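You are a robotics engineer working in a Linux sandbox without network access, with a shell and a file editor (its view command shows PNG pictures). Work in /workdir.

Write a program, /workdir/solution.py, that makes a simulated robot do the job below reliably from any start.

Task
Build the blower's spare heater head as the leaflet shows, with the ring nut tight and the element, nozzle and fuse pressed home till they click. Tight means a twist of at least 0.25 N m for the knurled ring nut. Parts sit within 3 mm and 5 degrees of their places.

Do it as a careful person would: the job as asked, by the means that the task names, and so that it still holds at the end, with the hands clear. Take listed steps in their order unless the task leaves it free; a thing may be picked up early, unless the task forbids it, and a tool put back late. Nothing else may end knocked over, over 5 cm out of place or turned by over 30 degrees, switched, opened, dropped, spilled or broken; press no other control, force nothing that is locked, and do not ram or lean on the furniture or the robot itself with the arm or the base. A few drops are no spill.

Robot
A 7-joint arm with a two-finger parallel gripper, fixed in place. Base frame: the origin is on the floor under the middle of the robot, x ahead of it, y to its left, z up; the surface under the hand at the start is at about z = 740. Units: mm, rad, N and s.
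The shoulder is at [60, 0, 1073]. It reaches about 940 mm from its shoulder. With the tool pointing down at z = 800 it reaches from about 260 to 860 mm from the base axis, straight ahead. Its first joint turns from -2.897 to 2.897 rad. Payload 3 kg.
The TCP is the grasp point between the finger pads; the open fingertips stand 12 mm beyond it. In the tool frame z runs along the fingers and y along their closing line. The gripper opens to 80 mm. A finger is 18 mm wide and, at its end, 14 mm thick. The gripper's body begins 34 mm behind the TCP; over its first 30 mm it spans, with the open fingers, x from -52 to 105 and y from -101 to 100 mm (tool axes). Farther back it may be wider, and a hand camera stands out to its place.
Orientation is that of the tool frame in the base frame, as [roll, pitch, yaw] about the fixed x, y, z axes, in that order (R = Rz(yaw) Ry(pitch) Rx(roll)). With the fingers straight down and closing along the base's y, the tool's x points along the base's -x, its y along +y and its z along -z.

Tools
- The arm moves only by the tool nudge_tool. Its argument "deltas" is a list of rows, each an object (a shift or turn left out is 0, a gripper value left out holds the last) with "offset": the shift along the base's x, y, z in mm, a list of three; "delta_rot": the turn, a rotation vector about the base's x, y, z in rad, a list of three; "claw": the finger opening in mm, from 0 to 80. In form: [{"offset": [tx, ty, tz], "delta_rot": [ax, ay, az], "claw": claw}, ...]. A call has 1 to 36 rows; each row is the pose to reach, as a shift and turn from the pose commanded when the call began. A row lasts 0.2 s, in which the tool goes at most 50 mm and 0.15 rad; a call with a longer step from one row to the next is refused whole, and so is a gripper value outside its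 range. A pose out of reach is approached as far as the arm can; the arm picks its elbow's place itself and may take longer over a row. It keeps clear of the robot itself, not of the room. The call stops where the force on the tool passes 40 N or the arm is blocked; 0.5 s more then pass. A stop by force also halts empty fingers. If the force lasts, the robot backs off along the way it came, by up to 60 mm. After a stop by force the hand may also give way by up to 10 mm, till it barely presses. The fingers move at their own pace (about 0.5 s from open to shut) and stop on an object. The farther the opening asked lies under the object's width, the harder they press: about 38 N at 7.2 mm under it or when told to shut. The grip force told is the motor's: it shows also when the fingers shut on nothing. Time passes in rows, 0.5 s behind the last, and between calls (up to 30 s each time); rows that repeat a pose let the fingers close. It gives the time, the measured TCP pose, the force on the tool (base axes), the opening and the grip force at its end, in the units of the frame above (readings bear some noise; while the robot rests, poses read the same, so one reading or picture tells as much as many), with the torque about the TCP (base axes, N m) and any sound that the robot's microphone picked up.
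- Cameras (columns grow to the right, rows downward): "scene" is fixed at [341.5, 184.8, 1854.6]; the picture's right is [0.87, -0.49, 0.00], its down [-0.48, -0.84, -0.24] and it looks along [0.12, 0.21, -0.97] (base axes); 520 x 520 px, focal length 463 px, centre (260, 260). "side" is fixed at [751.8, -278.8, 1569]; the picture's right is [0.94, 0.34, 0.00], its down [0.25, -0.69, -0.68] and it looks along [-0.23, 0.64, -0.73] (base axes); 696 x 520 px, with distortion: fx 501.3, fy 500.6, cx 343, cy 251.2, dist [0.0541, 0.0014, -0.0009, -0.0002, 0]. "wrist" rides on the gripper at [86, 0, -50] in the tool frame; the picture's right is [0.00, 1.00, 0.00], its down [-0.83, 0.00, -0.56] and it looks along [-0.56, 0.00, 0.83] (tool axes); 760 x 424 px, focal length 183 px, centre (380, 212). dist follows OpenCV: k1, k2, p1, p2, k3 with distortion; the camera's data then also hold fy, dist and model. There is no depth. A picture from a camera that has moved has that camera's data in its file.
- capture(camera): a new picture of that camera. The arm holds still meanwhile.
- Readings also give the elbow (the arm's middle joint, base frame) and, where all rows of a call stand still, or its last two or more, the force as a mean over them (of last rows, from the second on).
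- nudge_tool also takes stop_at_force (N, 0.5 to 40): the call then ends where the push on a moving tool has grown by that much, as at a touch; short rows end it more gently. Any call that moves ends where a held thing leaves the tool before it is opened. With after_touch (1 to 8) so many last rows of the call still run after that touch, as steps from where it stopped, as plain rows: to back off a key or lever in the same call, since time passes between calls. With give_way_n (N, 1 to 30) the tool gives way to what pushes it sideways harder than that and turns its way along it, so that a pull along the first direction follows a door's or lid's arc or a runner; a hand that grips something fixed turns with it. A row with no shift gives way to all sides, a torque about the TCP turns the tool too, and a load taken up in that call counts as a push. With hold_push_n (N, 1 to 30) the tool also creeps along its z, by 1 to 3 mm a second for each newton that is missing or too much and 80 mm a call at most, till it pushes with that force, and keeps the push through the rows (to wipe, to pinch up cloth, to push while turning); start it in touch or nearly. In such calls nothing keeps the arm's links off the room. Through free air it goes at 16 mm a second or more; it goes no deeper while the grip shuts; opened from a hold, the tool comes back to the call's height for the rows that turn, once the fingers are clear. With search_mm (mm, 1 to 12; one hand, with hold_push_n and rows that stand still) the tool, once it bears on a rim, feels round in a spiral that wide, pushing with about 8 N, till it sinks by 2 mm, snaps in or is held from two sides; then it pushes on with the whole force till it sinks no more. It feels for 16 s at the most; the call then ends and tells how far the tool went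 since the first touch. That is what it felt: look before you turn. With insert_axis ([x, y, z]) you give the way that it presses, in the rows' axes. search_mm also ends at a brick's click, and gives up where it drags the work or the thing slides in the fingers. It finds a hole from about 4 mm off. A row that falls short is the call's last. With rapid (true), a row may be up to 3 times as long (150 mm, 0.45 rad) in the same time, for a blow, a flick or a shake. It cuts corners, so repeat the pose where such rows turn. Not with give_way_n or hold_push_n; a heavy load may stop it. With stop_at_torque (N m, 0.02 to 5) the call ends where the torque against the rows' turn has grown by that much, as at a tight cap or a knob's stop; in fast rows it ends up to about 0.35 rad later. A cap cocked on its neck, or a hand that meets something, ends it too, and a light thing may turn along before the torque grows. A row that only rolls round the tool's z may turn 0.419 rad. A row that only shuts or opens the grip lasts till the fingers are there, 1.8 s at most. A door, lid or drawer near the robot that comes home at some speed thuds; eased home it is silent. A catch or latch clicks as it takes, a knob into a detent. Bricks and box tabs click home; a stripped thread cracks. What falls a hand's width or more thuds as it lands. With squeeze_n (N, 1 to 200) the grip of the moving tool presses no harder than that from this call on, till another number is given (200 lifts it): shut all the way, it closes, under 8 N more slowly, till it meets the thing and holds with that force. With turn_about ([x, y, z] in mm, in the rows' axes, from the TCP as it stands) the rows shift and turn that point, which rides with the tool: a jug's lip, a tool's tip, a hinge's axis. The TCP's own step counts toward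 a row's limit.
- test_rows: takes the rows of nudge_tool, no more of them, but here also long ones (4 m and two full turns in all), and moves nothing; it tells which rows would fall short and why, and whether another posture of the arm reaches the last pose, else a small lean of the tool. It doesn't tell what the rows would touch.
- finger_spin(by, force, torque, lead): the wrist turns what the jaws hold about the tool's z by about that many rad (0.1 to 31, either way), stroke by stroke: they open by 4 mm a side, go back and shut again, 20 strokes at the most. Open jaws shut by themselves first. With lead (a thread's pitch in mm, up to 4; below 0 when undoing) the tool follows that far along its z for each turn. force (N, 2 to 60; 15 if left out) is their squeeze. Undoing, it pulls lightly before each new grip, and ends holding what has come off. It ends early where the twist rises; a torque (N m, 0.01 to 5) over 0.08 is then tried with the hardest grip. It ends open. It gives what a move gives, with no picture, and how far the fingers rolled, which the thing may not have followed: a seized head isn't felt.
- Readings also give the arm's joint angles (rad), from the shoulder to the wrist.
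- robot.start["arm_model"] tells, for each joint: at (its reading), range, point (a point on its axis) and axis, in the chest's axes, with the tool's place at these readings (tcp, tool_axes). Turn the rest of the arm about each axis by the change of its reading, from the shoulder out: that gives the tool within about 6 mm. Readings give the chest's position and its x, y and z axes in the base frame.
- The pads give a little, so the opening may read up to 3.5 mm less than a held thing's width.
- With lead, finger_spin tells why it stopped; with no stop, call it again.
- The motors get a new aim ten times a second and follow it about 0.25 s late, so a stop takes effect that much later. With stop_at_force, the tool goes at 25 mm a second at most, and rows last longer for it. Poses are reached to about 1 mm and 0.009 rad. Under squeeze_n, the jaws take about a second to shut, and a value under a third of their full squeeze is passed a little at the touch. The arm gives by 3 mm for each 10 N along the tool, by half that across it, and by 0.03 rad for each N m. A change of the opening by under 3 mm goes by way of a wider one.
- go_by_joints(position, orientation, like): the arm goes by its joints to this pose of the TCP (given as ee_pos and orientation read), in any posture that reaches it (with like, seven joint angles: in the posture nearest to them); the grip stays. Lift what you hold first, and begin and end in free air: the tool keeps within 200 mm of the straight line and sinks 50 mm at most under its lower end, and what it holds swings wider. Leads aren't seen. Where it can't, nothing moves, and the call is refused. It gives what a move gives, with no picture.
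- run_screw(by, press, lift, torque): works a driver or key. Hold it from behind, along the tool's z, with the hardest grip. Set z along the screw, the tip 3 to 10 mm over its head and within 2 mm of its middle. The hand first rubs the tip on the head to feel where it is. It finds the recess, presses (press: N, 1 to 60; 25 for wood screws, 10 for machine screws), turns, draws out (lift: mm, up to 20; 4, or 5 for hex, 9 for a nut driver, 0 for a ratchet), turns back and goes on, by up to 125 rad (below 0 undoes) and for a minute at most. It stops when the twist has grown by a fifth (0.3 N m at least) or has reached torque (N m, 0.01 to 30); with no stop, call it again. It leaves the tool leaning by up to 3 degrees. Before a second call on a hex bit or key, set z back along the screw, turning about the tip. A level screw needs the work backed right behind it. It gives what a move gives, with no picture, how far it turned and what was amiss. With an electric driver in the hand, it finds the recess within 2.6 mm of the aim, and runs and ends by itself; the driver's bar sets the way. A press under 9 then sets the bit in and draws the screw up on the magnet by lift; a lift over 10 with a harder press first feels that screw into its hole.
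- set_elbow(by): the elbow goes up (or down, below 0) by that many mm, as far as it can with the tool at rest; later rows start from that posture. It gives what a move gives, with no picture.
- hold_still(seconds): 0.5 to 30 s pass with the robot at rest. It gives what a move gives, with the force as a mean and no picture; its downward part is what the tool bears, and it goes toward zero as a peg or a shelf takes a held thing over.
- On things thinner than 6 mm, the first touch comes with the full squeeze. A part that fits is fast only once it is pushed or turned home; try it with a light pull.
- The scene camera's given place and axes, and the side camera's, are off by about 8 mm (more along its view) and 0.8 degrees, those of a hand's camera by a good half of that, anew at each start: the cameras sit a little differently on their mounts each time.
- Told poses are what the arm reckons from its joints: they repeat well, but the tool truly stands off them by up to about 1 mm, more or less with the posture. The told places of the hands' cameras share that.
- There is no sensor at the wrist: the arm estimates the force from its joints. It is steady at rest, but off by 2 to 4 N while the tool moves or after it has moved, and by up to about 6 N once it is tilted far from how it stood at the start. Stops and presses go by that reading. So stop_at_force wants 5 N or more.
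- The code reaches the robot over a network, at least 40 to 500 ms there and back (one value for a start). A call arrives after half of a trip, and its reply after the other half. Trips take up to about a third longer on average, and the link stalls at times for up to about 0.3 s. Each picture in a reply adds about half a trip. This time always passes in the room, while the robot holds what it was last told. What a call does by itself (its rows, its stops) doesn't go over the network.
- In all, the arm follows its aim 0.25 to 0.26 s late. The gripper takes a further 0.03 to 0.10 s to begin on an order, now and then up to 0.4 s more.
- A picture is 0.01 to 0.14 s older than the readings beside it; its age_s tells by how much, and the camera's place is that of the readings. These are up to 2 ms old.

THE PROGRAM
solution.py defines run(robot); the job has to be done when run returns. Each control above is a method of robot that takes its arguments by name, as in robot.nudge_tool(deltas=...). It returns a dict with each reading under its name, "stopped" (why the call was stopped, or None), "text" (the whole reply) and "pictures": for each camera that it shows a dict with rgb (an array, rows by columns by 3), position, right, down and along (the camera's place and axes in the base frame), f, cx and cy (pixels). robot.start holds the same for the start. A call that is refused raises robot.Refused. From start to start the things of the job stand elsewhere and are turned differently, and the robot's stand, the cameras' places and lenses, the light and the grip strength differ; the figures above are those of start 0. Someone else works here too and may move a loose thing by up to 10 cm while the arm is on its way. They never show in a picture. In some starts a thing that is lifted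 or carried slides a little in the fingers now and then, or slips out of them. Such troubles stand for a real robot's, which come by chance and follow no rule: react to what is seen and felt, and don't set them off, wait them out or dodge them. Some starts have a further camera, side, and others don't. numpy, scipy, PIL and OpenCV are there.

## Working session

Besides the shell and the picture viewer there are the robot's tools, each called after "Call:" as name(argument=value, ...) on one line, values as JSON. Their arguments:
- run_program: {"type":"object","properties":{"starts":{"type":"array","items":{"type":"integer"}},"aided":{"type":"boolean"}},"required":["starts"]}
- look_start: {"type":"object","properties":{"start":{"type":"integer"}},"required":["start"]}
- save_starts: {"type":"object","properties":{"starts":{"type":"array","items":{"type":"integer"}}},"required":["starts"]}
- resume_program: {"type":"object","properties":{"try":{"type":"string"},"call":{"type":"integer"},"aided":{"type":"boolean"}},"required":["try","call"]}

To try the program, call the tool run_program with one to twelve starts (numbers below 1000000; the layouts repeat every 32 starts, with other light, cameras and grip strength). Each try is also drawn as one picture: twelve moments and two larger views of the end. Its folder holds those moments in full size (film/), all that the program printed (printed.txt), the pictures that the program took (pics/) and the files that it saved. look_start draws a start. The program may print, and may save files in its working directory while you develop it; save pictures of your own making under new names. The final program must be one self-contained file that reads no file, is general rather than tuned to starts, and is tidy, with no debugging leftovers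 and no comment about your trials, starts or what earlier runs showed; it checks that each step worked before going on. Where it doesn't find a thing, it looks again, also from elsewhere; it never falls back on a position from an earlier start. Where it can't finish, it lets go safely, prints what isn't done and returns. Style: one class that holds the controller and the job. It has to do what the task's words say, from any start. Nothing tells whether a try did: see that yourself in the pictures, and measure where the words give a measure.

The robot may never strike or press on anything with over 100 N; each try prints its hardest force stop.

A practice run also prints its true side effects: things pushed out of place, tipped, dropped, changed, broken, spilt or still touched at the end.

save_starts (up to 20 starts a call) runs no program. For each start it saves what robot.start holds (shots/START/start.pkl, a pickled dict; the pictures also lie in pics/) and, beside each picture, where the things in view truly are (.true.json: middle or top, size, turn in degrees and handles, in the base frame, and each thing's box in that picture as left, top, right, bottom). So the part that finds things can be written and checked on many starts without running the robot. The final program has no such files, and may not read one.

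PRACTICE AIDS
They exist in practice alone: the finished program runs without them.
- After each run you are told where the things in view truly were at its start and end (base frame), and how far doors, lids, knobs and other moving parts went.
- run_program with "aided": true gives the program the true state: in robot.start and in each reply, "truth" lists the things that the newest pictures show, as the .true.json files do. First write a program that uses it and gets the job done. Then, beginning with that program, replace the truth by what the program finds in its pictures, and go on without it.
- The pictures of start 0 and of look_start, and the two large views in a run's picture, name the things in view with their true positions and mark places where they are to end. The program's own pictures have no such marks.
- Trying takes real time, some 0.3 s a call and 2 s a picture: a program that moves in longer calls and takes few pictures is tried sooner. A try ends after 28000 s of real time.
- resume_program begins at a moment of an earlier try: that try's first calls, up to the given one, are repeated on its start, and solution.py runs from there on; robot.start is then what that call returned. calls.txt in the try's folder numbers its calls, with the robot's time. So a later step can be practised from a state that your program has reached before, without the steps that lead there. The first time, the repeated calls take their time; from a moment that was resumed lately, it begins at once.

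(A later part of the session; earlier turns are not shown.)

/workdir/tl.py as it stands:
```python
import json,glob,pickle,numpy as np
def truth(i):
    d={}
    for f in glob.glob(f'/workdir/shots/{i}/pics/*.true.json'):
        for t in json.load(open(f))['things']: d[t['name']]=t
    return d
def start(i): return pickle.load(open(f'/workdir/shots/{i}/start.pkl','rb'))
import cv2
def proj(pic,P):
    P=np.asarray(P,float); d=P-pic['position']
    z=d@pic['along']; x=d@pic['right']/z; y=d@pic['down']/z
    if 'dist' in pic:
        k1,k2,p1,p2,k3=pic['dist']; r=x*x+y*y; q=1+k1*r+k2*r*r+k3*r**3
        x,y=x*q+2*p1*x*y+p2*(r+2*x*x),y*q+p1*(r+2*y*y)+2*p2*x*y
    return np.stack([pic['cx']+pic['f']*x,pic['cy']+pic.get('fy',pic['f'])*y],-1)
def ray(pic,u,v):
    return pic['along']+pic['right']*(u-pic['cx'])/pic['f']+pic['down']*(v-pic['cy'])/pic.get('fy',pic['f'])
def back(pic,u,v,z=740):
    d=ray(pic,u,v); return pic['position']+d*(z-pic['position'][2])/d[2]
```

```bash
cd /workdir; ls; ls src dev; wc -l src/*; cat src/a_geom.py src/b_model.py
```

```text
dev
mont.py
pics
runs
shots
solution.py
src
start0
tl.py
v
dev:
all.py
base.py
base2.py
cal.py
e1.py
e10.py
e11.py
e12.py
e2.py
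e3.py
e4.py
e5.py
e6.py
e7.py
e8.py
e9.py
fake.py
hooks.py
lib.py
m1.py
m2.py
m3.py
mounts.pkl
s1.py
t1.py
t2.py
t3.py
tables.pkl
x007.npy

src:
a_geom.py
b_model.py
c_table.py
f_control.py
  111 src/a_geom.py
  229 src/b_model.py
  118 src/c_table.py
  238 src/f_control.py
  696 total
"""Builds the blower's spare heater head: element, sleeve, disc, guard, ring nut, nozzle, fuse.

Lengths are in mm and angles in rad, in the robot's base frame unless said otherwise.
"""
import itertools
from types import SimpleNamespace as Record

import cv2
import numpy as np
from scipy import ndimage
from scipy.optimize import least_squares
from scipy.spatial.transform import Rotation

UP = np.array([0.0, 0.0, 1.0])
TOOL_DOWN = np.diag([-1.0, 1.0, -1.0])
TABLE_Z = 740.0
TABLE_HALF = np.array([400.0, 600.0])


# ---------------------------------------------------------------- geometry

def unit(v):
    return v / np.maximum(np.linalg.norm(v, axis=-1, keepdims=True), 1e-9)


def rot(vector):
    return Rotation.from_rotvec(vector).as_matrix()


def rot_vector(R):
    return Rotation.from_matrix(R).as_rotvec()


def rot_z(angle):
    return rot(np.multiply.outer(angle, UP))


def wrap(angle, period=2 * np.pi):
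    return (angle + period / 2) % period - period / 2


def heading(angle):
    return np.stack([np.cos(angle), np.sin(angle), np.zeros_like(angle)], -1)


def at_height(point, z):
    return np.array([point[0], point[1], z], float)


def swing(a, b):
    """The shortest turn that takes direction a to direction b, as a rotation vector."""
    axis = np.cross(a, b)
    return unit(axis) * np.arctan2(np.linalg.norm(axis), np.dot(a, b))


def tool_axes(side, lean=0.0):
    """Hand leaning toward the compass angle `side`, camera on top (below if lean < 0)."""
    return rot_z(side) @ rot([0.0, lean, 0.0]) @ TOOL_DOWN


def grid(*axes):
    return np.stack(np.meshgrid(*axes, indexing="ij"), -1).reshape(-1, len(axes))


# ---------------------------------------------------------------- pictures

def make_view(picture):
    """A pinhole view with log colours; o and A are the camera's place and axes."""
    K = np.array([[picture["f"], 0, picture["cx"]],
                  [0, picture.get("fy", picture["f"]), picture["cy"]], [0, 0, 1.0]])
    rgb = np.ascontiguousarray(picture["rgb"]).astype(np.float32)
    if picture.get("dist") is not None:
        rgb = cv2.undistort(rgb, K, np.array(picture["dist"], float))
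    A = Rotation.from_matrix(np.stack([picture[k] for k in ("right", "down", "along")], 1))
    return Record(log=np.log(rgb + 8), K=K, o=np.array(picture["position"], float),
                  A=A.as_matrix(), free=(rgb.max(2) > 0).astype(np.float32), tool=None)


def project(view, points):
    h = (points - view.o) @ (view.A @ view.K.T)
    return h[..., :2] / np.maximum(h[..., 2:], 1e-3)


def rays(view, pixels):
    pixels = np.asarray(pixels, float)
    return np.concatenate([pixels, np.ones_like(pixels[..., :1])], -1) @ np.linalg.inv(view.K).T @ view.A.T


def onto_level(view, pixels, z):
    d = rays(view, pixels)
    return view.o + d * (z - view.o[2]) / d[..., 2:]


def sample(image, pixels):
    """Bilinear samples of an image at an array of pixel places (0 outside)."""
    flat = np.clip(pixels.reshape(-1, 2), -9, 9999).astype(np.float32)
    padded = np.pad(flat, ((0, -len(flat) % 512 + 512), (0, 0))).reshape(-1, 512, 2)
    values = cv2.remap(image, padded, None, cv2.INTER_LINEAR)
    return values.reshape((-1,) + image.shape[2:])[:len(flat)].reshape(pixels.shape[:-1] + image.shape[2:])


def tones(log):
    """Brightness, redness and blueness of log colours."""
    r, g, b = np.moveaxis(log, -1, 0)
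    return np.stack([(r + g + b) / 3, r - g, b - g], -1)


def plan_points(centre, yaw, half, cell, z=TABLE_Z):
    """A level grid of points round `centre`; the first index runs along the heading `yaw`."""
    a, b = (np.arange(-(h // cell), h // cell + 1) * cell for h in np.broadcast_to(half, 2))
    return at_height(centre, z) + a[:, None, None] * heading(yaw) + b[None, :, None] * heading(yaw + np.pi / 2)


# ---------------------------------------------------------------- the things and their shapes

def part_kind(profile, rims, **more):
    """A round part: its outer (radius, height) profile from the foot up and its visible circles."""
    profile = np.array(profile, float)
    return Record(profile=profile, rims=rims, length=profile[-1, 1], radius=profile[:, 0].max(), **more)


KINDS = {
    "element": part_kind([(8, 0), (8, 10), (13, 10), (13, 102), (2.5, 102), (2.5, 118)],
                         [(13, 10), (13, 102), (2.5, 118)]),
    "sleeve": part_kind([(16.5, 0), (16.5, 91)], [(16.5, 0), (16.5, 91), (14, 91)]),
    "disc": part_kind([(16, 0), (16, 12)], [(16, 0), (16, 12)]),
    "guard": part_kind([(24.5, 0), (24.5, 3), (22, 3), (22, 105), (20, 105), (20, 121)],
                       [(24.5, 0), (24.5, 3), (20, 121), (18, 121)]),
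    "nut": part_kind([(29, 0), (29, 21)], [(29, 0), (29, 21), (23, 21)]),
    "nozzle": part_kind([(23.5, 0), (23.5, 15), (10.3, 40), (10.3, 52)], [(23.5, 0), (10.3, 52)]),
    "fuse": part_kind([(8, 0), (8, 40)], [(8, 0), (8, 40)]),
}
TOWER = np.array([-15.0, -10.0, 0.0])       # places on the housing, from the middle of its foot
HOLDER = np.array([46.0, -10.0, 0.0])
BOARD_HALF = np.array([100.0, 90.0, 4.5])
LEAFLET_SIZE = (420.0, 297.0)
LEAFLET_LEAN = 0.565


def pose(p, R):
    return Record(p=np.asarray(p, float), R=np.asarray(R, float))


def compose(a, b):
    return pose(a.p + a.R @ b.p, a.R @ b.R)


def inverse(a):
    return pose(-a.R.T @ a.p, a.R.T)


def between(a, b, t):
    return pose(a.p + t * (b.p - a.p), rot(t * rot_vector(b.R @ a.R.T)) @ a.R)


def gap(a, b):
    """How far two poses are apart, a radian counting as 100 mm."""
    return np.linalg.norm(a.p - b.p) + 100 * np.linalg.norm(rot_vector(a.R @ b.R.T))


def block(frame, centre, half, R=np.eye(3), round=False):
    """A box, or a cylinder along its own z, placed in `frame`."""
    return Record(p=frame.p + frame.R @ centre, R=frame.R @ R, half=np.array(half, float), round=round)


def column(frame, foot, radius, z0, z1):
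    return block(frame, foot + UP * (z0 + z1) / 2, [radius, radius, (z1 - z0) / 2], round=True)


def distance(solid, points):
    d = np.abs((points - solid.p) @ solid.R)
    if solid.round:
        d = np.stack([np.hypot(d[..., 0], d[..., 1]), d[..., 2]], -1) - solid.half[1:]
    else:
        d = d - solid.half
    return np.sqrt((np.maximum(d, 0) ** 2).sum(-1)) + np.minimum(d.max(-1), 0)


def part_solids(name, frame, pick=max):
    """Cylinders that enclose the part (pick=max) or lie within it (pick=min)."""
    solids = []
    profile = KINDS[name].profile
    for (r0, z0), (r1, z1) in zip(profile, profile[1:]):
        if z1 > z0:
            steps = 1 + int(abs(r1 - r0) // 4)
            r, z = np.linspace(r0, r1, steps + 1), np.linspace(z0, z1, steps + 1)
            solids += [column(frame, np.zeros(3), pick(r[i:i + 2]), z[i], z[i + 1]) for i in range(steps)]
    return solids


def housing_solids(frame):
    return [block(frame, [0, 0, 6], [75, 65, 6]),
            column(frame, TOWER, 31, 12, 55), column(frame, TOWER, 24.3, 55, 76),
            column(frame, HOLDER, 12.7, 12, 46), block(frame, [25, -10, 26], [12, 5, 14]),
            block(frame, [-15, 35, 34], [16, 16, 30], rot([np.pi / 2, 0, 0]), round=True)]


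def leaflet_solids(frame):
    """The leaning sheet and the space behind it; the frame is at the middle of its lower edge."""
    wide, long = LEAFLET_SIZE[0] / 2 + 8, LEAFLET_SIZE[1] / 2
    lean = rot([0, LEAFLET_LEAN, 0])
    return [block(frame, lean @ [32, 0, long], [40, wide, long + 8], lean), block(frame, [170, 0, 100], [50, wide, 110])]


def part_points(name, frame):
    profile = KINDS[name].profile
    z = np.union1d(profile[:, 1], np.arange(0, profile[-1, 1], 12.0))
    r = np.maximum(np.interp(z - 0.01, *profile.T[::-1]), np.interp(z + 0.01, *profile.T[::-1]))
    ring = heading(np.arange(12) * np.pi / 6)
    return (r[:, None, None] * ring + z[:, None, None] * UP).reshape(-1, 3) @ frame.R.T + frame.p


def hand_solids(opening):
    """The gripper with its fingers, cable box and camera, in the tool frame."""
    tool = pose(np.zeros(3), np.eye(3))
    solids = [block(tool, [0, 0, -47], [20.5, 101, 13]), block(tool, [0, 0, -84], [28, 101, 24]),
              block(tool, [-40, 0, -59], [12, 20, 21]),
              block(tool, [92.3, 0, -58.8], [11.5, 13, 11.5], rot([0, -0.597, 0])),
              block(tool, [55, 0, -77.5], [26, 7, 7], rot([0, -0.443, 0]))]
    for s in (-1, 1):
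        solids += [block(tool, [0, s * (opening / 2 + 7), 1], [9, 7, 11]),
                   block(tool, [0, s * (opening / 2 + 15), -22], [10.5, 12, 12])]
    return solids


def hand_points(opening):
    points = []
    for solid in hand_solids(opening):
        cells = grid(*(np.linspace(-1, 1, 2 + int(h // 7)) for h in solid.half))
        points.append(cells[np.abs(cells).max(1) == 1] * solid.half @ solid.R.T + solid.p)
    return np.vstack(points)


def clearance(solids, points, radii=0.0, cap=40.0):
    """For each set of points (first index) the least distance to the solids, up to `cap`."""
    least = np.full(len(points), cap)
    middle = (points.max(1) + points.min(1)) / 2
    reach = (np.linalg.norm(points - middle[:, None], axis=2) + radii).max(1)
    for solid in solids:
        near = np.flatnonzero(distance(solid, middle) - reach < least)
        if len(near):
            least[near] = np.minimum(least[near], (distance(solid, points[near]) - radii).min(1))
    return least


# ---------------------------------------------------------------- the arm

def make_arm(start):
    """Joint axes and enclosing spheres (link, centre, radius) at the starting posture."""
    model = start["arm_model"]
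    chest = np.array(start["chest position"], float)
    point, axis = np.array(model["point"]) + chest, unit(np.array(model["axis"], float))
    tcp = np.array(model["tcp"]) + chest
    R = Rotation.from_matrix(np.array(model["tool_axes"]).T).as_matrix()
    wrist, forearm, pitch = point[5], axis[4], axis[5]
    spheres = [(3, point[3], 85), (5, wrist, 56)]
    spheres += [(4, wrist - back * forearm + side * pitch, radius) for back, side, radius in
                ((320, 0, 66), (255, 0, 62), (200, 30, 62), (135, 65, 50), (70, 80, 52), (0, 45, 58), (0, 85, 60))]
    spheres += [(6, tcp - back * R[:, 2], 52) for back in (140, 175, 210, 250)]
    links, centres, radii = map(np.array, zip(*spheres))
    return Record(at=np.array(model["at"]), range=np.array(model["range"]), point=point, axis=axis, tcp=tcp, R=R,
                  links=links, centres=centres, radii=radii.astype(float), shoulder=point[0],
                  cross=np.cross(np.eye(3), axis[:, None, :]))


def link_motions(arm, q):
    """How each link has turned and shifted from the starting posture, for many postures."""
    R, t, turns, shifts = np.eye(3), np.zeros(3), [], []
    for k, angle in enumerate((q - arm.at).T[..., None, None]):
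        step = np.eye(3) + np.sin(angle) * arm.cross[k] + (1 - np.cos(angle)) * (arm.cross[k] @ arm.cross[k])
        t = t + (R @ (arm.point[k] - step @ arm.point[k])[..., None])[..., 0]
        R = R @ step
        turns.append(R)
        shifts.append(t)
    return np.stack(turns, 1), np.stack(shifts, 1)


def arm_spheres(arm, q):
    R, t = link_motions(arm, q)
    return np.einsum("nsij,sj->nsi", R[:, arm.links], arm.centres) + t[:, arm.links]


def solve_arm(arm, q, p, R, rounds=5):
    """Postures near q that reach the tool poses with the elbow up, and by how much they miss."""
    low, high = arm.range.T
    weight = np.array([1, 1, 0.25, 1, 1, 1, 1])
    for k in range(rounds + 1):
        turns, shifts = link_motions(arm, q)
        tcp = turns[:, 6] @ arm.tcp + shifts[:, 6]
        error = np.hstack([(p - tcp) / 400, rot_vector(R @ (turns[:, 6] @ arm.R).swapaxes(1, 2))])
        if k == rounds:
            return q, 400 * np.linalg.norm(error, axis=1)
        axes = np.einsum("nkij,kj->nki", turns, arm.axis)
        points = np.einsum("nkij,kj->nki", turns, arm.point) + shifts
        J = np.concatenate([np.cross(axes, tcp[:, None] - points) / 400, axes], 2).swapaxes(1, 2)
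        settle = np.zeros_like(q)
        settle[:, 2] = -0.25 * q[:, 2] * (k < rounds - 2)
        wanted = error - (J @ settle[..., None])[..., 0]
        JW = J * weight
        step = settle + (JW.swapaxes(1, 2) @ np.linalg.solve(
            JW @ J.swapaxes(1, 2) + 1e-3 * np.eye(6), wanted[..., None]))[..., 0]
        q = np.clip(q + step / np.maximum(np.abs(step).max(1, keepdims=True) / 0.5, 1), low, high)


def joint_room(arm, q):
    """The least distance of any joint from its limits; a nearly straight elbow counts as a limit."""
    low, high = arm.range.T.copy()
    low[3] = 0.55
    return np.minimum(q - low, high - q).min(-1)


def to_polar(arm, p, R):
    """Tool poses as bearing, radius, height, lean (a level rotation vector) and twist."""
    d = p - arm.shoulder
    bearing = np.arctan2(d[..., 1], d[..., 0])
    axis = np.cross(-UP, R[..., 2])
    lean = unit(axis) * np.arctan2(np.linalg.norm(axis, axis=-1), -R[..., 2, 2])[..., None]
    upright = rot(-lean) @ R @ TOOL_DOWN
    middle = -arm.range[6].mean()
    twist = wrap(np.arctan2(upright[..., 1, 0], upright[..., 0, 0]) - bearing - middle) + middle
    lean = (rot_z(-bearing) @ lean[..., None])[..., 0]
    return np.stack([bearing, np.hypot(d[..., 0], d[..., 1]), p[..., 2], lean[..., 0], lean[..., 1], twist], -1)


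def from_polar(arm, c):
    flat = c.reshape(-1, 6)
    p = at_height(arm.shoulder, 0) + flat[:, 1:2] * heading(flat[:, 0]) + flat[:, 2:3] * UP
    R = rot_z(flat[:, 0]) @ rot(flat[:, 3:] * [1, 1, 0]) @ rot_z(flat[:, 5]) @ TOOL_DOWN
    return p.reshape(c.shape[:-1] + (3,)), R.reshape(c.shape[:-1] + (3, 3))


def postures(arm, p, R):
    """The postures in which the arm arrives at tool poses from an easy upright one, and their misses."""
    goal = to_polar(arm, p, R)
    easy = goal * [1, 0, 0, 0, 0, 1] + [0, 480, 1000, 0, 0, 0]
    q = np.tile([0.0, 0.0, 0.0, 2.2, 0.0, 0.94, 0.0], (len(p), 1))
    q[:, 0], q[:, 6] = goal[:, 0], -goal[:, 5]
    for t in (0, 0.25, 0.5, 0.75):
        q, _ = solve_arm(arm, q, *from_polar(arm, easy + t * (goal - easy)), rounds=2)
    return solve_arm(arm, q, p, R, rounds=8)
```

```bash
cd /workdir; cat src/c_table.py src/f_control.py
```

```text
# ---------------------------------------------------------------- the table and the hand camera

def hand_mask(view, mount, opening):
    """1 where the hand camera sees past the gripper."""
    camera = Record(o=mount.p, A=mount.R, K=view.K)
    free = np.ones(view.log.shape[:2], np.uint8)
    for solid in hand_solids(opening)[5:]:
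        corners = grid(*[(-1, 1)] * 3) * (solid.half + 1.5) + solid.p
        cv2.fillConvexPoly(free, cv2.convexHull(project(camera, corners).astype(np.int32)), 0)
    free[int(project(camera, np.array([22.0, 0, -33]))[1]):] = 0
    return cv2.erode(free, np.ones((5, 5)), borderValue=0).astype(np.float32)


def plan_tones(view, points):
    pixels = project(view, points)
    return tones(sample(view.log, pixels)), sample(view.free, pixels) > 0.99


def table_tone(view, points):
    """The commonest greyish colour that the view shows at those points."""
    t, seen = plan_tones(view, points)
    t = t[seen & (np.abs(t[..., 1:]) < 0.2).all(-1)]
    if len(t) < 20:
        return np.median(tones(view.log[::8, ::8]).reshape(-1, 3), 0)
    near = (np.abs(t - t[::1 + len(t) // 200, None]) < [0.15, 0.03, 0.03]).all(2)
    return np.median(t[near[near.sum(1).argmax()]], 0)


def like_table(t):
    return np.clip(1.5 * (1.1 - np.linalg.norm(t / [0.35, 0.07, 0.07], axis=-1)), -1, 1)


def like_board(t):
    return np.clip((np.minimum(-t[..., 1], -t[..., 2]) - 0.07) / 0.06, 0, 1)


def find_table(views, centre, yaws, slack, cell):
    """The frame of the rectangle that best holds the table's colour; x points away from the robot."""
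    size, band = (TABLE_HALF // cell).astype(int) * 2 + 1, int(60 // cell) * 2
    found = []
    for yaw in yaws:
        points = plan_points(centre, yaw, TABLE_HALF + slack + 70, cell)
        votes = np.zeros(points.shape[:2], np.float32)
        for view in views:
            t, seen = plan_tones(view, points)
            votes += np.maximum(like_table(t - view.tone), 2 * like_board(t - view.tone) - 1) * seen
        inner, middle, outer = (cv2.boxFilter(votes, -1, (size + k * band)[::-1].tolist(), normalize=False,
                                              borderType=cv2.BORDER_CONSTANT) for k in (-1, 0, 1))
        score = 3 * middle - outer - 0.9 * inner
        found.append((score.max(), points.reshape(-1, 3)[score.argmax()], yaw))
    _, centre, yaw = max(found, key=lambda f: f[0])
    return pose(centre, rot_z(yaw if centre @ heading(yaw) > 0 else yaw + np.pi))


def yaw_of(frame):
    return np.arctan2(frame.R[1, 0], frame.R[0, 0])


def mount_camera(views, mount):
    for view in views:
        camera = compose(view.tool, mount)
        view.o, view.A = camera.p, camera.R


def table_marks(view, points, cell):
    """The fine pattern of the bare table on a level grid, and where the view shows it well."""
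    t, seen = plan_tones(view, points)
    d = points - view.o
    plain = like_table(cv2.GaussianBlur(t, (0, 0), 3 / cell) - view.tone) > 0
    good = seen & plain & (np.hypot(d[..., 0], d[..., 1]) < -1.15 * d[..., 2])
    pattern = cv2.GaussianBlur(t[..., 0], (0, 0), 1.2) - cv2.GaussianBlur(t[..., 0], (0, 0), 5)
    return pattern, cv2.erode((good & (pattern < 0.06)).astype(np.uint8), np.ones((25, 25)), borderValue=0)


def peak_offset(before, peak, after):
    return 0.5 * (before - after) / np.minimum(before - 2 * peak + after, -1e-9)


def match_marks(a, b, reach, half=10):
    """Grid places (row, column) of the same marks in two patterns."""
    both, edge = a[1] & b[1], half + reach + 1
    both[:edge] = both[-edge:] = both[:, :edge] = both[:, -edge:] = 0
    corners = cv2.goodFeaturesToTrack(a[0], 80, 0.01, 12, mask=both, blockSize=7)
    pairs = []
    for x, y in [] if corners is None else corners[:, 0].astype(int):
        fit = cv2.matchTemplate(b[0][y - edge + 1:y + edge, x - edge + 1:x + edge],
                                a[0][y - half:y + half + 1, x - half:x + half + 1], cv2.TM_CCOEFF_NORMED)
        j, i = np.unravel_index(fit.argmax(), fit.shape)
        if fit[j, i] > 0.72 and 0 < min(i, j) and max(i, j) < 2 * reach:
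            pairs.append([[y, x], [y + j - reach + peak_offset(*fit[j - 1:j + 2, i]),
                                   x + i - reach + peak_offset(*fit[j, i - 1:i + 2])]])
    return np.array(pairs).reshape(-1, 2, 2)


def calibrate(views, mount, points, cell, slacks):
    """The hand camera's pose on the tool that makes the table's marks agree between the views."""
    def shifted(x):
        return compose(mount, pose(x[:3], rot(x[3:] / 100)))

    def misfit(x):
        mount_camera(views, shifted(x))
        gaps = [(onto_level(a, pa, TABLE_Z) - onto_level(b, pb, TABLE_Z))[:, :2].ravel() for a, pa, b, pb in pairs]
        return np.concatenate(gaps + [x / [20, 20, 20, 3, 3, 3]])

    x, steps = np.zeros(6), np.array([points[1, 0], points[0, 1]]) - points[0, 0]
    for slack in slacks:
        mount_camera(views, shifted(x))
        marks, pairs = [table_marks(view, points, cell) for view in views], []
        for i, j in itertools.combinations(range(len(views)), 2):
            places = points[0, 0] + match_marks(marks[i], marks[j], int(slack / cell)) @ steps
            pairs.append((views[i], project(views[i], places[:, 0]), views[j], project(views[j], places[:, 1])))
        for scale in (2.0, 0.4):
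            result = least_squares(misfit, x, loss="cauchy", f_scale=scale)
            x = result.x
    mount_camera(views, shifted(x))
    return shifted(x), int((np.abs(result.fun[:-6]) < 1).sum()) // 2


# ---------------------------------------------------------------- the controller and the job

class HeaterHead:
    """Moves the arm, keeps track of the things on the table and builds the heater head."""

    def __init__(self, robot):
        self.robot = robot
        self.arm = make_arm(robot.start)
        self.sounds = []
        self.note(robot.start)
        self.aim, self.doubt = self.tool, 0.3       # the commanded pose, and its variance
        self.opening = self.width
        first = make_view(robot.start["pictures"]["wrist"])
        self.mount = compose(inverse(self.tool), pose(first.o, first.A))
        self.table = self.leaflet = self.housing = None
        self.boards = []
        self.loose = {}                             # part name: pose of its foot
        self.fitted = []
        self.held = self.grip = None                # the part in the hand and its pose in the tool frame

    # ---- readings and plain moves

    def note(self, reply):
        self.tool = pose(reply["ee_pos"], Rotation.from_euler("xyz", reply["orientation"]).as_matrix())
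        self.joints = np.array(reply["joint angles"], float)
        self.force = np.array(reply["wrist_force"], float)
        self.torque = np.array(reply["ft_torque"], float)
        self.width = reply["width"]
        for line in reply["text"].splitlines():
            if line.startswith("heard"):
                self.sounds += [word for word in line.replace(",", " ").split() if word in ("snap", "pop", "crack")]
        return reply

    def send(self, poses, opening=None, free=True, **options):
        """Goes through tool poses; False if the arm was stopped. `free`: nothing bears on the tool."""
        for first in range(0, len(poses), 36):
            part = poses[first:first + 36]
            rows = [{"offset": (goal.p - self.aim.p).tolist(),
                     "delta_rot": rot_vector(goal.R @ self.aim.R.T).tolist()} for goal in part]
            if opening is not None:
                self.opening = opening
                rows = [dict(row, claw=float(opening)) for row in rows]
            reply = self.note(self.robot.nudge_tool(deltas=rows, **options))
            if reply["stopped"] or "out of reach" in reply["text"]:
                self.resume_from([self.aim] + part, "row's line" in reply["text"])
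                return False
            self.aim = part[-1]
        if free:
            gain = self.doubt / (self.doubt + 0.25)
            self.doubt = self.doubt * (1 - gain) + 0.004
            self.aim = between(self.aim, self.tool, gain)
        return True

    def resume_from(self, path, on_path):
        """Works out where a stopped call has left the commanded pose."""
        self.aim = self.tool
        if on_path:
            self.aim = min((between(a, b, t) for a, b in zip(path, path[1:]) for t in np.linspace(0, 1, 11)),
                           key=lambda place: gap(place, self.tool))
        self.doubt += 0.2 if on_path else 1.0

    def line(self, goal, step=30.0, **options):
        """A straight move at `step` mm a row."""
        count = int(np.ceil(max(np.linalg.norm(goal.p - self.aim.p) / step,
                                np.linalg.norm(rot_vector(goal.R @ self.aim.R.T)) / 0.1, 1)))
        return self.send([between(self.aim, goal, k / count) for k in range(1, count + 1)] + [goal], **options)

    def shift(self, by, step=30.0, **options):
        return self.line(pose(self.aim.p + by, self.aim.R), step, **options)

    def set_fingers(self, opening, **options):
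        self.send([self.aim], opening, free=False, **options)

    def rest(self, seconds=0.5):
        self.note(self.robot.hold_still(seconds=seconds))

    # ---- keeping clear

    def ground(self):
        return [block(self.table, [0, 0, -50], [*TABLE_HALF, 50])] + [
            block(board.frame, [0, 0, BOARD_HALF[2]], BOARD_HALF) for board in self.boards]

    def obstacles(self, skip=()):
        """Everything that stands up from the table or round it, with a margin for what is known roughly."""
        (deep, wide), base = TABLE_HALF, pose(self.arm.shoulder, np.eye(3))
        solids = [block(self.table, [deep + 485, 0, 0], [500, 3000, 3000]),
                  block(self.table, [0, wide + 485, 0], [3000, 500, 3000]),
                  block(self.table, [300, -wide - 560, 0], [600, 500, 3000]),
                  column(base, np.zeros(3), 130, -400, 110)]
        if self.leaflet is not None:
            solids += leaflet_solids(self.leaflet)
        if self.housing is not None and "housing" not in skip:
            solids += housing_solids(self.housing)
            for name in self.fitted:
                solids += part_solids(name, self.seat(name))
        for board in self.boards:
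            solids += board.fixtures
        for name, frame in self.loose.items():
            if name not in skip:
                solids += part_solids(name, frame)
        return solids

    def room(self, p, R, q, solids, opening=None, load=None):
        """Clearance of the hand, its load and the arm from the solids, for many poses."""
        points = hand_points(self.width if opening is None else opening)
        if load is not None:
            points = np.vstack([points, load])
        return np.minimum(clearance(solids, p[:, None] + points @ R.swapaxes(1, 2)),
                          clearance(solids + self.ground(), arm_spheres(self.arm, q), self.arm.radii))

    def load(self):
        return None if self.held is None else part_points(self.held, self.grip)

    def follow(self, p, R):
        """The postures that the arm would take along a path, or None if it can't follow it."""
        q, track = self.joints[None], []
        for k in range(len(p)):
            q, miss = solve_arm(self.arm, q, p[k:k + 1], R[k:k + 1], rounds=3)
            if miss[0] > 3:
                return None
            track.append(q[0])
        return np.array(track)

    def routes(self, goal):
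        """Ways to the goal as rows of poses: up, round the robot and down; the shortest first."""
        ends = np.array([to_polar(self.arm, end.p, end.R) for end in (self.aim, goal)])
        found = {}
        for height, radius, lean in itertools.product(
                (0, 860, 920, 980, 1040, 1100, 1150), (1000, 700, 580, 450), (1, 0)):
            raised = ends.copy()
            raised[:, 2] = np.maximum(ends[:, 2], height)
            drawn = raised * [1, 1, 1, lean, lean, 1]
            drawn[:, 1] = np.clip(ends[:, 1], 330, radius)
            for corners in ([raised[0], drawn[0], drawn[1], raised[1]], [drawn[0], drawn[1]]):
                corners = np.array([ends[0], *corners, ends[1]])
                legs = np.diff(corners, axis=0)
                far = np.maximum(corners[1:, 1], corners[:-1, 1])
                counts = np.ceil(np.maximum(
                    np.linalg.norm([legs[:, 0] * far, legs[:, 1], legs[:, 2]], axis=0) / 36,
                    (np.abs(legs[:, 0] + legs[:, 5]) + np.linalg.norm(legs[:, 3:5], axis=1)
                     + np.abs(legs[:, 0]) * np.linalg.norm(ends[:, 3:5], axis=1).max()) / 0.135) - 1e-6)
                rows = [a + leg * min(k / n, 1) for a, leg, n in zip(corners, legs, counts.astype(int)) if n
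                        for k in range(1, n + 2)]
                rows = np.array(rows or [ends[1]])
                found[rows.round(2).tobytes()] = rows
        return [from_polar(self.arm, rows) for rows in sorted(found.values(), key=len)]

    def plan_route(self, goal, opening=None):
        """The shortest route that keeps well clear, else the clearest; None if all of them touch."""
        solids, best, best_lack = self.obstacles() + self.ground(), None, 20.0
        opening = max(self.width, opening or 0)
        for p, R in self.routes(goal):
            p, R = np.vstack([self.aim.p, p]), np.concatenate([self.aim.R[None], R])
            q = self.follow(p, R)
            if q is None:
                continue
            room = self.room(p, R, q, solids, opening, self.load())
            run = np.r_[0, np.cumsum(np.linalg.norm(np.diff(p, axis=0), axis=1))]
            wanted = np.minimum(26, np.minimum(room[0] + 0.1 * run, room[-1] + 0.1 * (run[-1] - run)) - 1)
            lack = (wanted - room).max() + 10 * max(0.0, min(0.08, *joint_room(self.arm, q[[0, -1]]))
                                                    - joint_room(self.arm, q).min())
            if lack < best_lack and room.min() > min(5, room[0] - 1, room[-1] - 1):
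                best, best_lack = [pose(*row) for row in zip(p[1:], R[1:])], lack
                if lack <= 0:
                    break
        return best

    def travel(self, goal, opening=None):
        """Goes to a pose through free air; False if there is no way or the arm was stopped."""
        route = self.plan_route(goal, opening)
        return route is not None and self.send(route, opening) and gap(self.tool, goal) < 6

    def reachable(self, p, R):
        q, miss = postures(self.arm, p, R)
        return q, np.where(miss < 1, joint_room(self.arm, q), -1)

    # ---- looking

    def glance(self):
        """A picture from the hand camera, with the arm at rest."""
        self.rest()
        view = make_view(self.robot.capture(camera="wrist")["pictures"]["wrist"])
        view.tool, view.free = self.tool, hand_mask(view, self.mount, self.width)
        mount_camera([view], self.mount)
        view.tone = table_tone(view, self.table_points(20.0))
        return view

    def table_points(self, cell):
        return plan_points(self.table.p, yaw_of(self.table), TABLE_HALF - 10, cell)

    def look_at(self, spot, height, side, leans=(0.25, 0.0, -0.3, 0.6), slant=0.25):
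        """A picture of a spot from about that height over it, with the camera toward `side` + pi."""
        options = grid(side + np.linspace(-np.pi, np.pi, 16, endpoint=False), leans, (0, 40, 90), (0, 70, 150))
        R = np.array([tool_axes(a, lean) for a, lean, _, _ in options])
        inward = unit(at_height(self.arm.shoulder, spot[2]) - spot)
        eye = spot + (height + options[:, 2:3]) * UP - slant * height * heading(options[:, 0]) + options[:, 3:] * inward
        p = eye - R @ self.mount.p
        q, slack = self.reachable(p, R)
        room = self.room(p, R, q, self.obstacles() + self.ground(), load=self.load())
        seen = np.einsum("ni,nij->nj", spot - eye, R @ self.mount.R)
        cost = (np.abs(options[:, 0] - side) + options[:, 2] / 70 + options[:, 3] / 100
                + np.abs(np.arctan2(seen[:, 1], seen[:, 2]) + 0.25) * 1.5 + np.maximum(0.3 - slack, 0) * 3)
        cost[(room < 25) | (slack < 0.08) | (seen[:, 1] > 0.2 * seen[:, 2])] = np.inf
        for k in np.argsort(cost)[:4]:
            if np.isfinite(cost[k]) and self.travel(pose(p[k], R[k])):
                return self.glance()
        return None

    def bearing(self, point):
        d = point - self.arm.shoulder
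        return np.arctan2(d[1], d[0])

    def first_look(self):
        """Finds the table roughly in the pictures taken at the start."""
        views = [make_view(picture) for picture in self.robot.start["pictures"].values()]
        ahead = plan_points(self.arm.shoulder, 0.0, 850, 12.0)
        ahead = ahead[(np.abs(np.linalg.norm(ahead - at_height(self.arm.shoulder, TABLE_Z), axis=2) - 600) < 250)
                      & (ahead[..., 0] > 100)]
        for name, view in zip(self.robot.start["pictures"], views):
            if name == "wrist":
                view.free = hand_mask(view, self.mount, self.width)
            view.tone = table_tone(view, ahead)
        rough = find_table(views, self.tool.p, np.radians(np.arange(-90, 90, 3)), 700, 20.0)
        self.table = find_table(views, rough.p, yaw_of(rough) + np.radians(np.arange(-3, 3.1, 0.5)), 40, 5.0)

    def survey_views(self):
        """Pictures of the whole table from above everything that stands on it."""
        spots = [(x, y) for k, y in enumerate((-390, -130, 130, 390)) for x in (-190, 30)[::1 if k % 2 else -1]]
        if (self.tool.p - self.table.p) @ self.table.R[:, 1] > 0:
            spots.reverse()
        views = []
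        for x, y in spots:
            spot = self.table.p + self.table.R @ [x, y, 0]
            twist = 0.9 if x < 0 else -0.3
            views.append(self.look_at(spot, 345, self.bearing(spot) + twist, slant=0.15))
        return [view for view in views if view is not None]
```

```bash
cd /workdir; cat dev/hooks.py dev/s1.py dev/lib.py dev/t3.py dev/fake.py
```

```text
# ---- development hooks
import pickle, time
np.set_printoptions(precision=2, suppress=True, linewidth=170)
STD=('clock','ee_pos','orientation','wrist_force','ft_torque','width','gripper_force','joint angles','elbow','joints allow','chest ','mean force','stops so far','taken')
class Spy:
    def __init__(s,r):
        s.r=r; s.start=r.start; s.Refused=r.Refused; s.truth={}; s.shots=[]; s.last=r.start; s.see(r.start); s.n=0; s.truth0=dict(s.truth)
    def see(s,o):
        for t in o.get('truth',[]) or []: s.truth[t['name']]=t
    def __getattr__(s,name):
        f=getattr(s.r,name)
        def call(**kw):
            o=f(**kw); s.see(o); s.n+=1
            if 'ee_pos' in o: s.last=o
            ex=[l[:150] for l in o.get('text','').split('\n') if l and not l.startswith(STD)]
            if ex: print('   >>',s.n,s.last.get('clock'),ex)
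            if name=='capture':
                s.shots.append(dict(cam=kw['camera'],pic=o['pictures'][kw['camera']],ee_pos=s.last['ee_pos'],orientation=s.last['orientation'],width=s.last['width'],truth=dict(s.truth),n=s.n,clock=s.last.get('clock')))
            return o
        return call
    def save(s,**more):
        pickle.dump(dict(start={k:v for k,v in s.start.items()},shots=s.shots,truth=s.truth,truth0=s.truth0,**more),open('shots.pkl','wb'))
def run(robot):
    spy=Spy(robot); job=HeaterHead(spy)
    job.first_look(); print(job.table.p,np.degrees(yaw_of(job.table)))
    job.leaflet=compose(job.table,pose([60,350,0],np.eye(3)))
    t=time.process_time()
    V=job.survey_views()
    for v in V: print(((v.o-job.table.p)@job.table.R),to_polar(job.arm,v.tool.p,v.tool.R)[3:])
    print(len(V),spy.last['clock'],time.process_time()-t)
    spy.save()
import sys,glob,pickle,time; sys.path.insert(0,'/workdir')
exec(compile(''.join(open(f).read() for f in sorted(glob.glob('/workdir/src/[a-h]_*.py'))),'/workdir/dev/all.py','exec'))
open('/workdir/dev/all.py','w').write(''.join(open(f).read() for f in sorted(glob.glob('/workdir/src/[a-h]_*.py'))))
import tl
np.set_printoptions(precision=2,suppress=True,linewidth=170)
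SHORT={'heater housing':'housing','mica sleeve':'sleeve','diffuser disc':'disc','ribbed guard':'guard','heating element':'element','knurled ring nut':'nut','copper nozzle':'nozzle','thermal fuse':'fuse','heater leaflet':'leaflet','element board':'eboard','guard board':'gboard'}
def short(T): return {SHORT.get(k,k):v for k,v in T.items()}
class Stub:
    def __init__(s,start): s.start=start
def shot_view(job,s):
    v=make_view(s['pic']); v.tool=pose(s['ee_pos'],Rotation.from_euler('xyz',s['orientation']).as_matrix())
    v.free=hand_mask(v,job.mount,s['width']); mount_camera([v],job.mount); v.tone=table_tone(v,job.table_points(20.)); v.rgb=s['pic']['rgb']; v.truth=short(s.get('truth',{})); v.n=s.get('n')
    return v
def load(run,n=None):
    d=pickle.load(open(glob.glob(f'/workdir/runs/{run}')[0]+'/shots.pkl','rb'))
    job=HeaterHead(Stub(d['start'])); job.first_look()
    V=[shot_view(job,s) for s in d['shots'][:n] if s['cam']=='wrist']
    return job,V,d
def sheet(ims,cols,name='a'):
    h=max(i.shape[0] for i in ims); w=max(i.shape[1] for i in ims)
    ims=[np.pad(i,((0,h-i.shape[0]),(0,w-i.shape[1]),(0,0))) for i in ims]; ims+=[ims[0]*0]*(-len(ims)%cols)
    cv2.imwrite(f'/workdir/v/{name}.png',np.vstack([np.hstack(ims[r:r+cols]) for r in range(0,len(ims),cols)])[:,:,::-1])
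exec(open('/workdir/dev/lib.py').read())
out={}; cols={}
for i in range(12):
    job,V,d=load(f'018_start{i}'); t=time.time(); m0=job.mount
    m,n=calibrate(V,m0,job.table_points(1.5),1.5,(22,5)); t=time.time()-t
    res=[]
    for sub in (V[:5],V[3:]):
        m2,n2=calibrate(sub,m,job.table_points(1.5),1.5,(5,)); res.append((m2.R@(m.R.T@(-m.p))+m2.p))
    mount_camera(V,m)
    e=compose(inverse(m0),m); print(i,m0.p,m.p,np.degrees(rot_vector(e.R)),n,round(t,1),*res)
    out[i]=m.p,m.R
    T=short(d['truth'])
    for name,K in KINDS.items():
        if T[name]['tilt']>5: continue
        c=np.array(T[name]['centre'])
        for v in V:
            P=c+grid([0],[0],np.linspace(-.3,.45,8))*K.length if name!='nut' else c+[0,0,10]+26*heading(np.arange(8.))
            if name=='disc': P=c+[0,0,6]+13*heading(np.arange(8.))
            tt,seen=plan_tones(v,P); dd=c-v.o
            if seen.all() and np.hypot(*dd[:2])<1.2*-dd[2]: cols.setdefault(name,[]).append(tt-v.tone)
    for name,P in (('plate',[[40,35,12],[-60,-10,12],[-55,30,12],[55,25,12]]),('label',[[-20,-53,12],[0,-53,12],[20,-53,12]])):
        P=np.array(P)@rot_z(np.radians(T['housing']['yaw'])).T+at_height(T['housing']['centre'],740)
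        for v in V:
            tt,seen=plan_tones(v,P); dd=P[0]-v.o
            if seen.all() and np.hypot(*dd[:2])<.7*-dd[2]: cols.setdefault(name,[]).append(tt-v.tone)
pickle.dump(out,open('/workdir/dev/mounts.pkl','wb'))
for k,v in cols.items():
    v=np.vstack(v); print(k,*np.percentile(v,[10,50,90],axis=0).T)
for k in ('leaflet','eboard','gboard'): print(T.get(k))
"""kinematic stand-in for the robot, to catch errors before a real run"""
import sys; sys.path.insert(0,'/workdir')
import tl,numpy as np
from scipy.spatial.transform import Rotation
class Fake:
    class Refused(Exception): pass
    def __init__(s,i,ns):
        s.start=tl.start(i); s.ns=ns; s.arm=ns['make_arm'](s.start); s.q=np.array(s.start['joint angles']); s.p=np.array(s.start['ee_pos']); s.R=Rotation.from_euler('xyz',s.start['orientation']).as_matrix(); s.t=0; s.w=80.
    def reply(s): return dict(ee_pos=s.p.tolist(),orientation=Rotation.from_matrix(s.R).as_euler('xyz').tolist(),wrist_force=[0,0,0],ft_torque=[0,0,0],width=s.w,text='',stopped=None,clock=s.t,**{'joint angles':s.q.tolist()})
    def nudge_tool(s,deltas,**kw):
        assert 1<=len(deltas)<=36
        p0,R0=s.p,s.R
        for r in deltas:
            p=p0+r['offset']; R=Rotation.from_rotvec(r['delta_rot']).as_matrix()@R0
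            assert np.linalg.norm(p-s.p)<=50 and Rotation.from_matrix(R@s.R.T).magnitude()<=0.15,(p-s.p,Rotation.from_matrix(R@s.R.T).magnitude())
            q,m=s.ns['solve_arm'](s.arm,s.q[None],p[None],R[None],4); assert m[0]<4,m
            s.q=q[0]; s.p,s.R=p,R; s.t+=.2; s.w=r.get('claw',s.w)
        s.t+=.7
        return s.reply()
    def hold_still(s,seconds): s.t+=seconds; return s.reply()
    def capture(s,camera): return dict(pictures={camera:s.start['pictures'][camera]},text='')
if __name__=='__main__':
    import os; ns={}; exec(compile(open('/workdir/solution.py').read(),'/workdir/solution.py','exec'),ns); os.chdir('/tmp')
    for i in map(int,sys.argv[1:]): ns['run'](Fake(i,ns))
```

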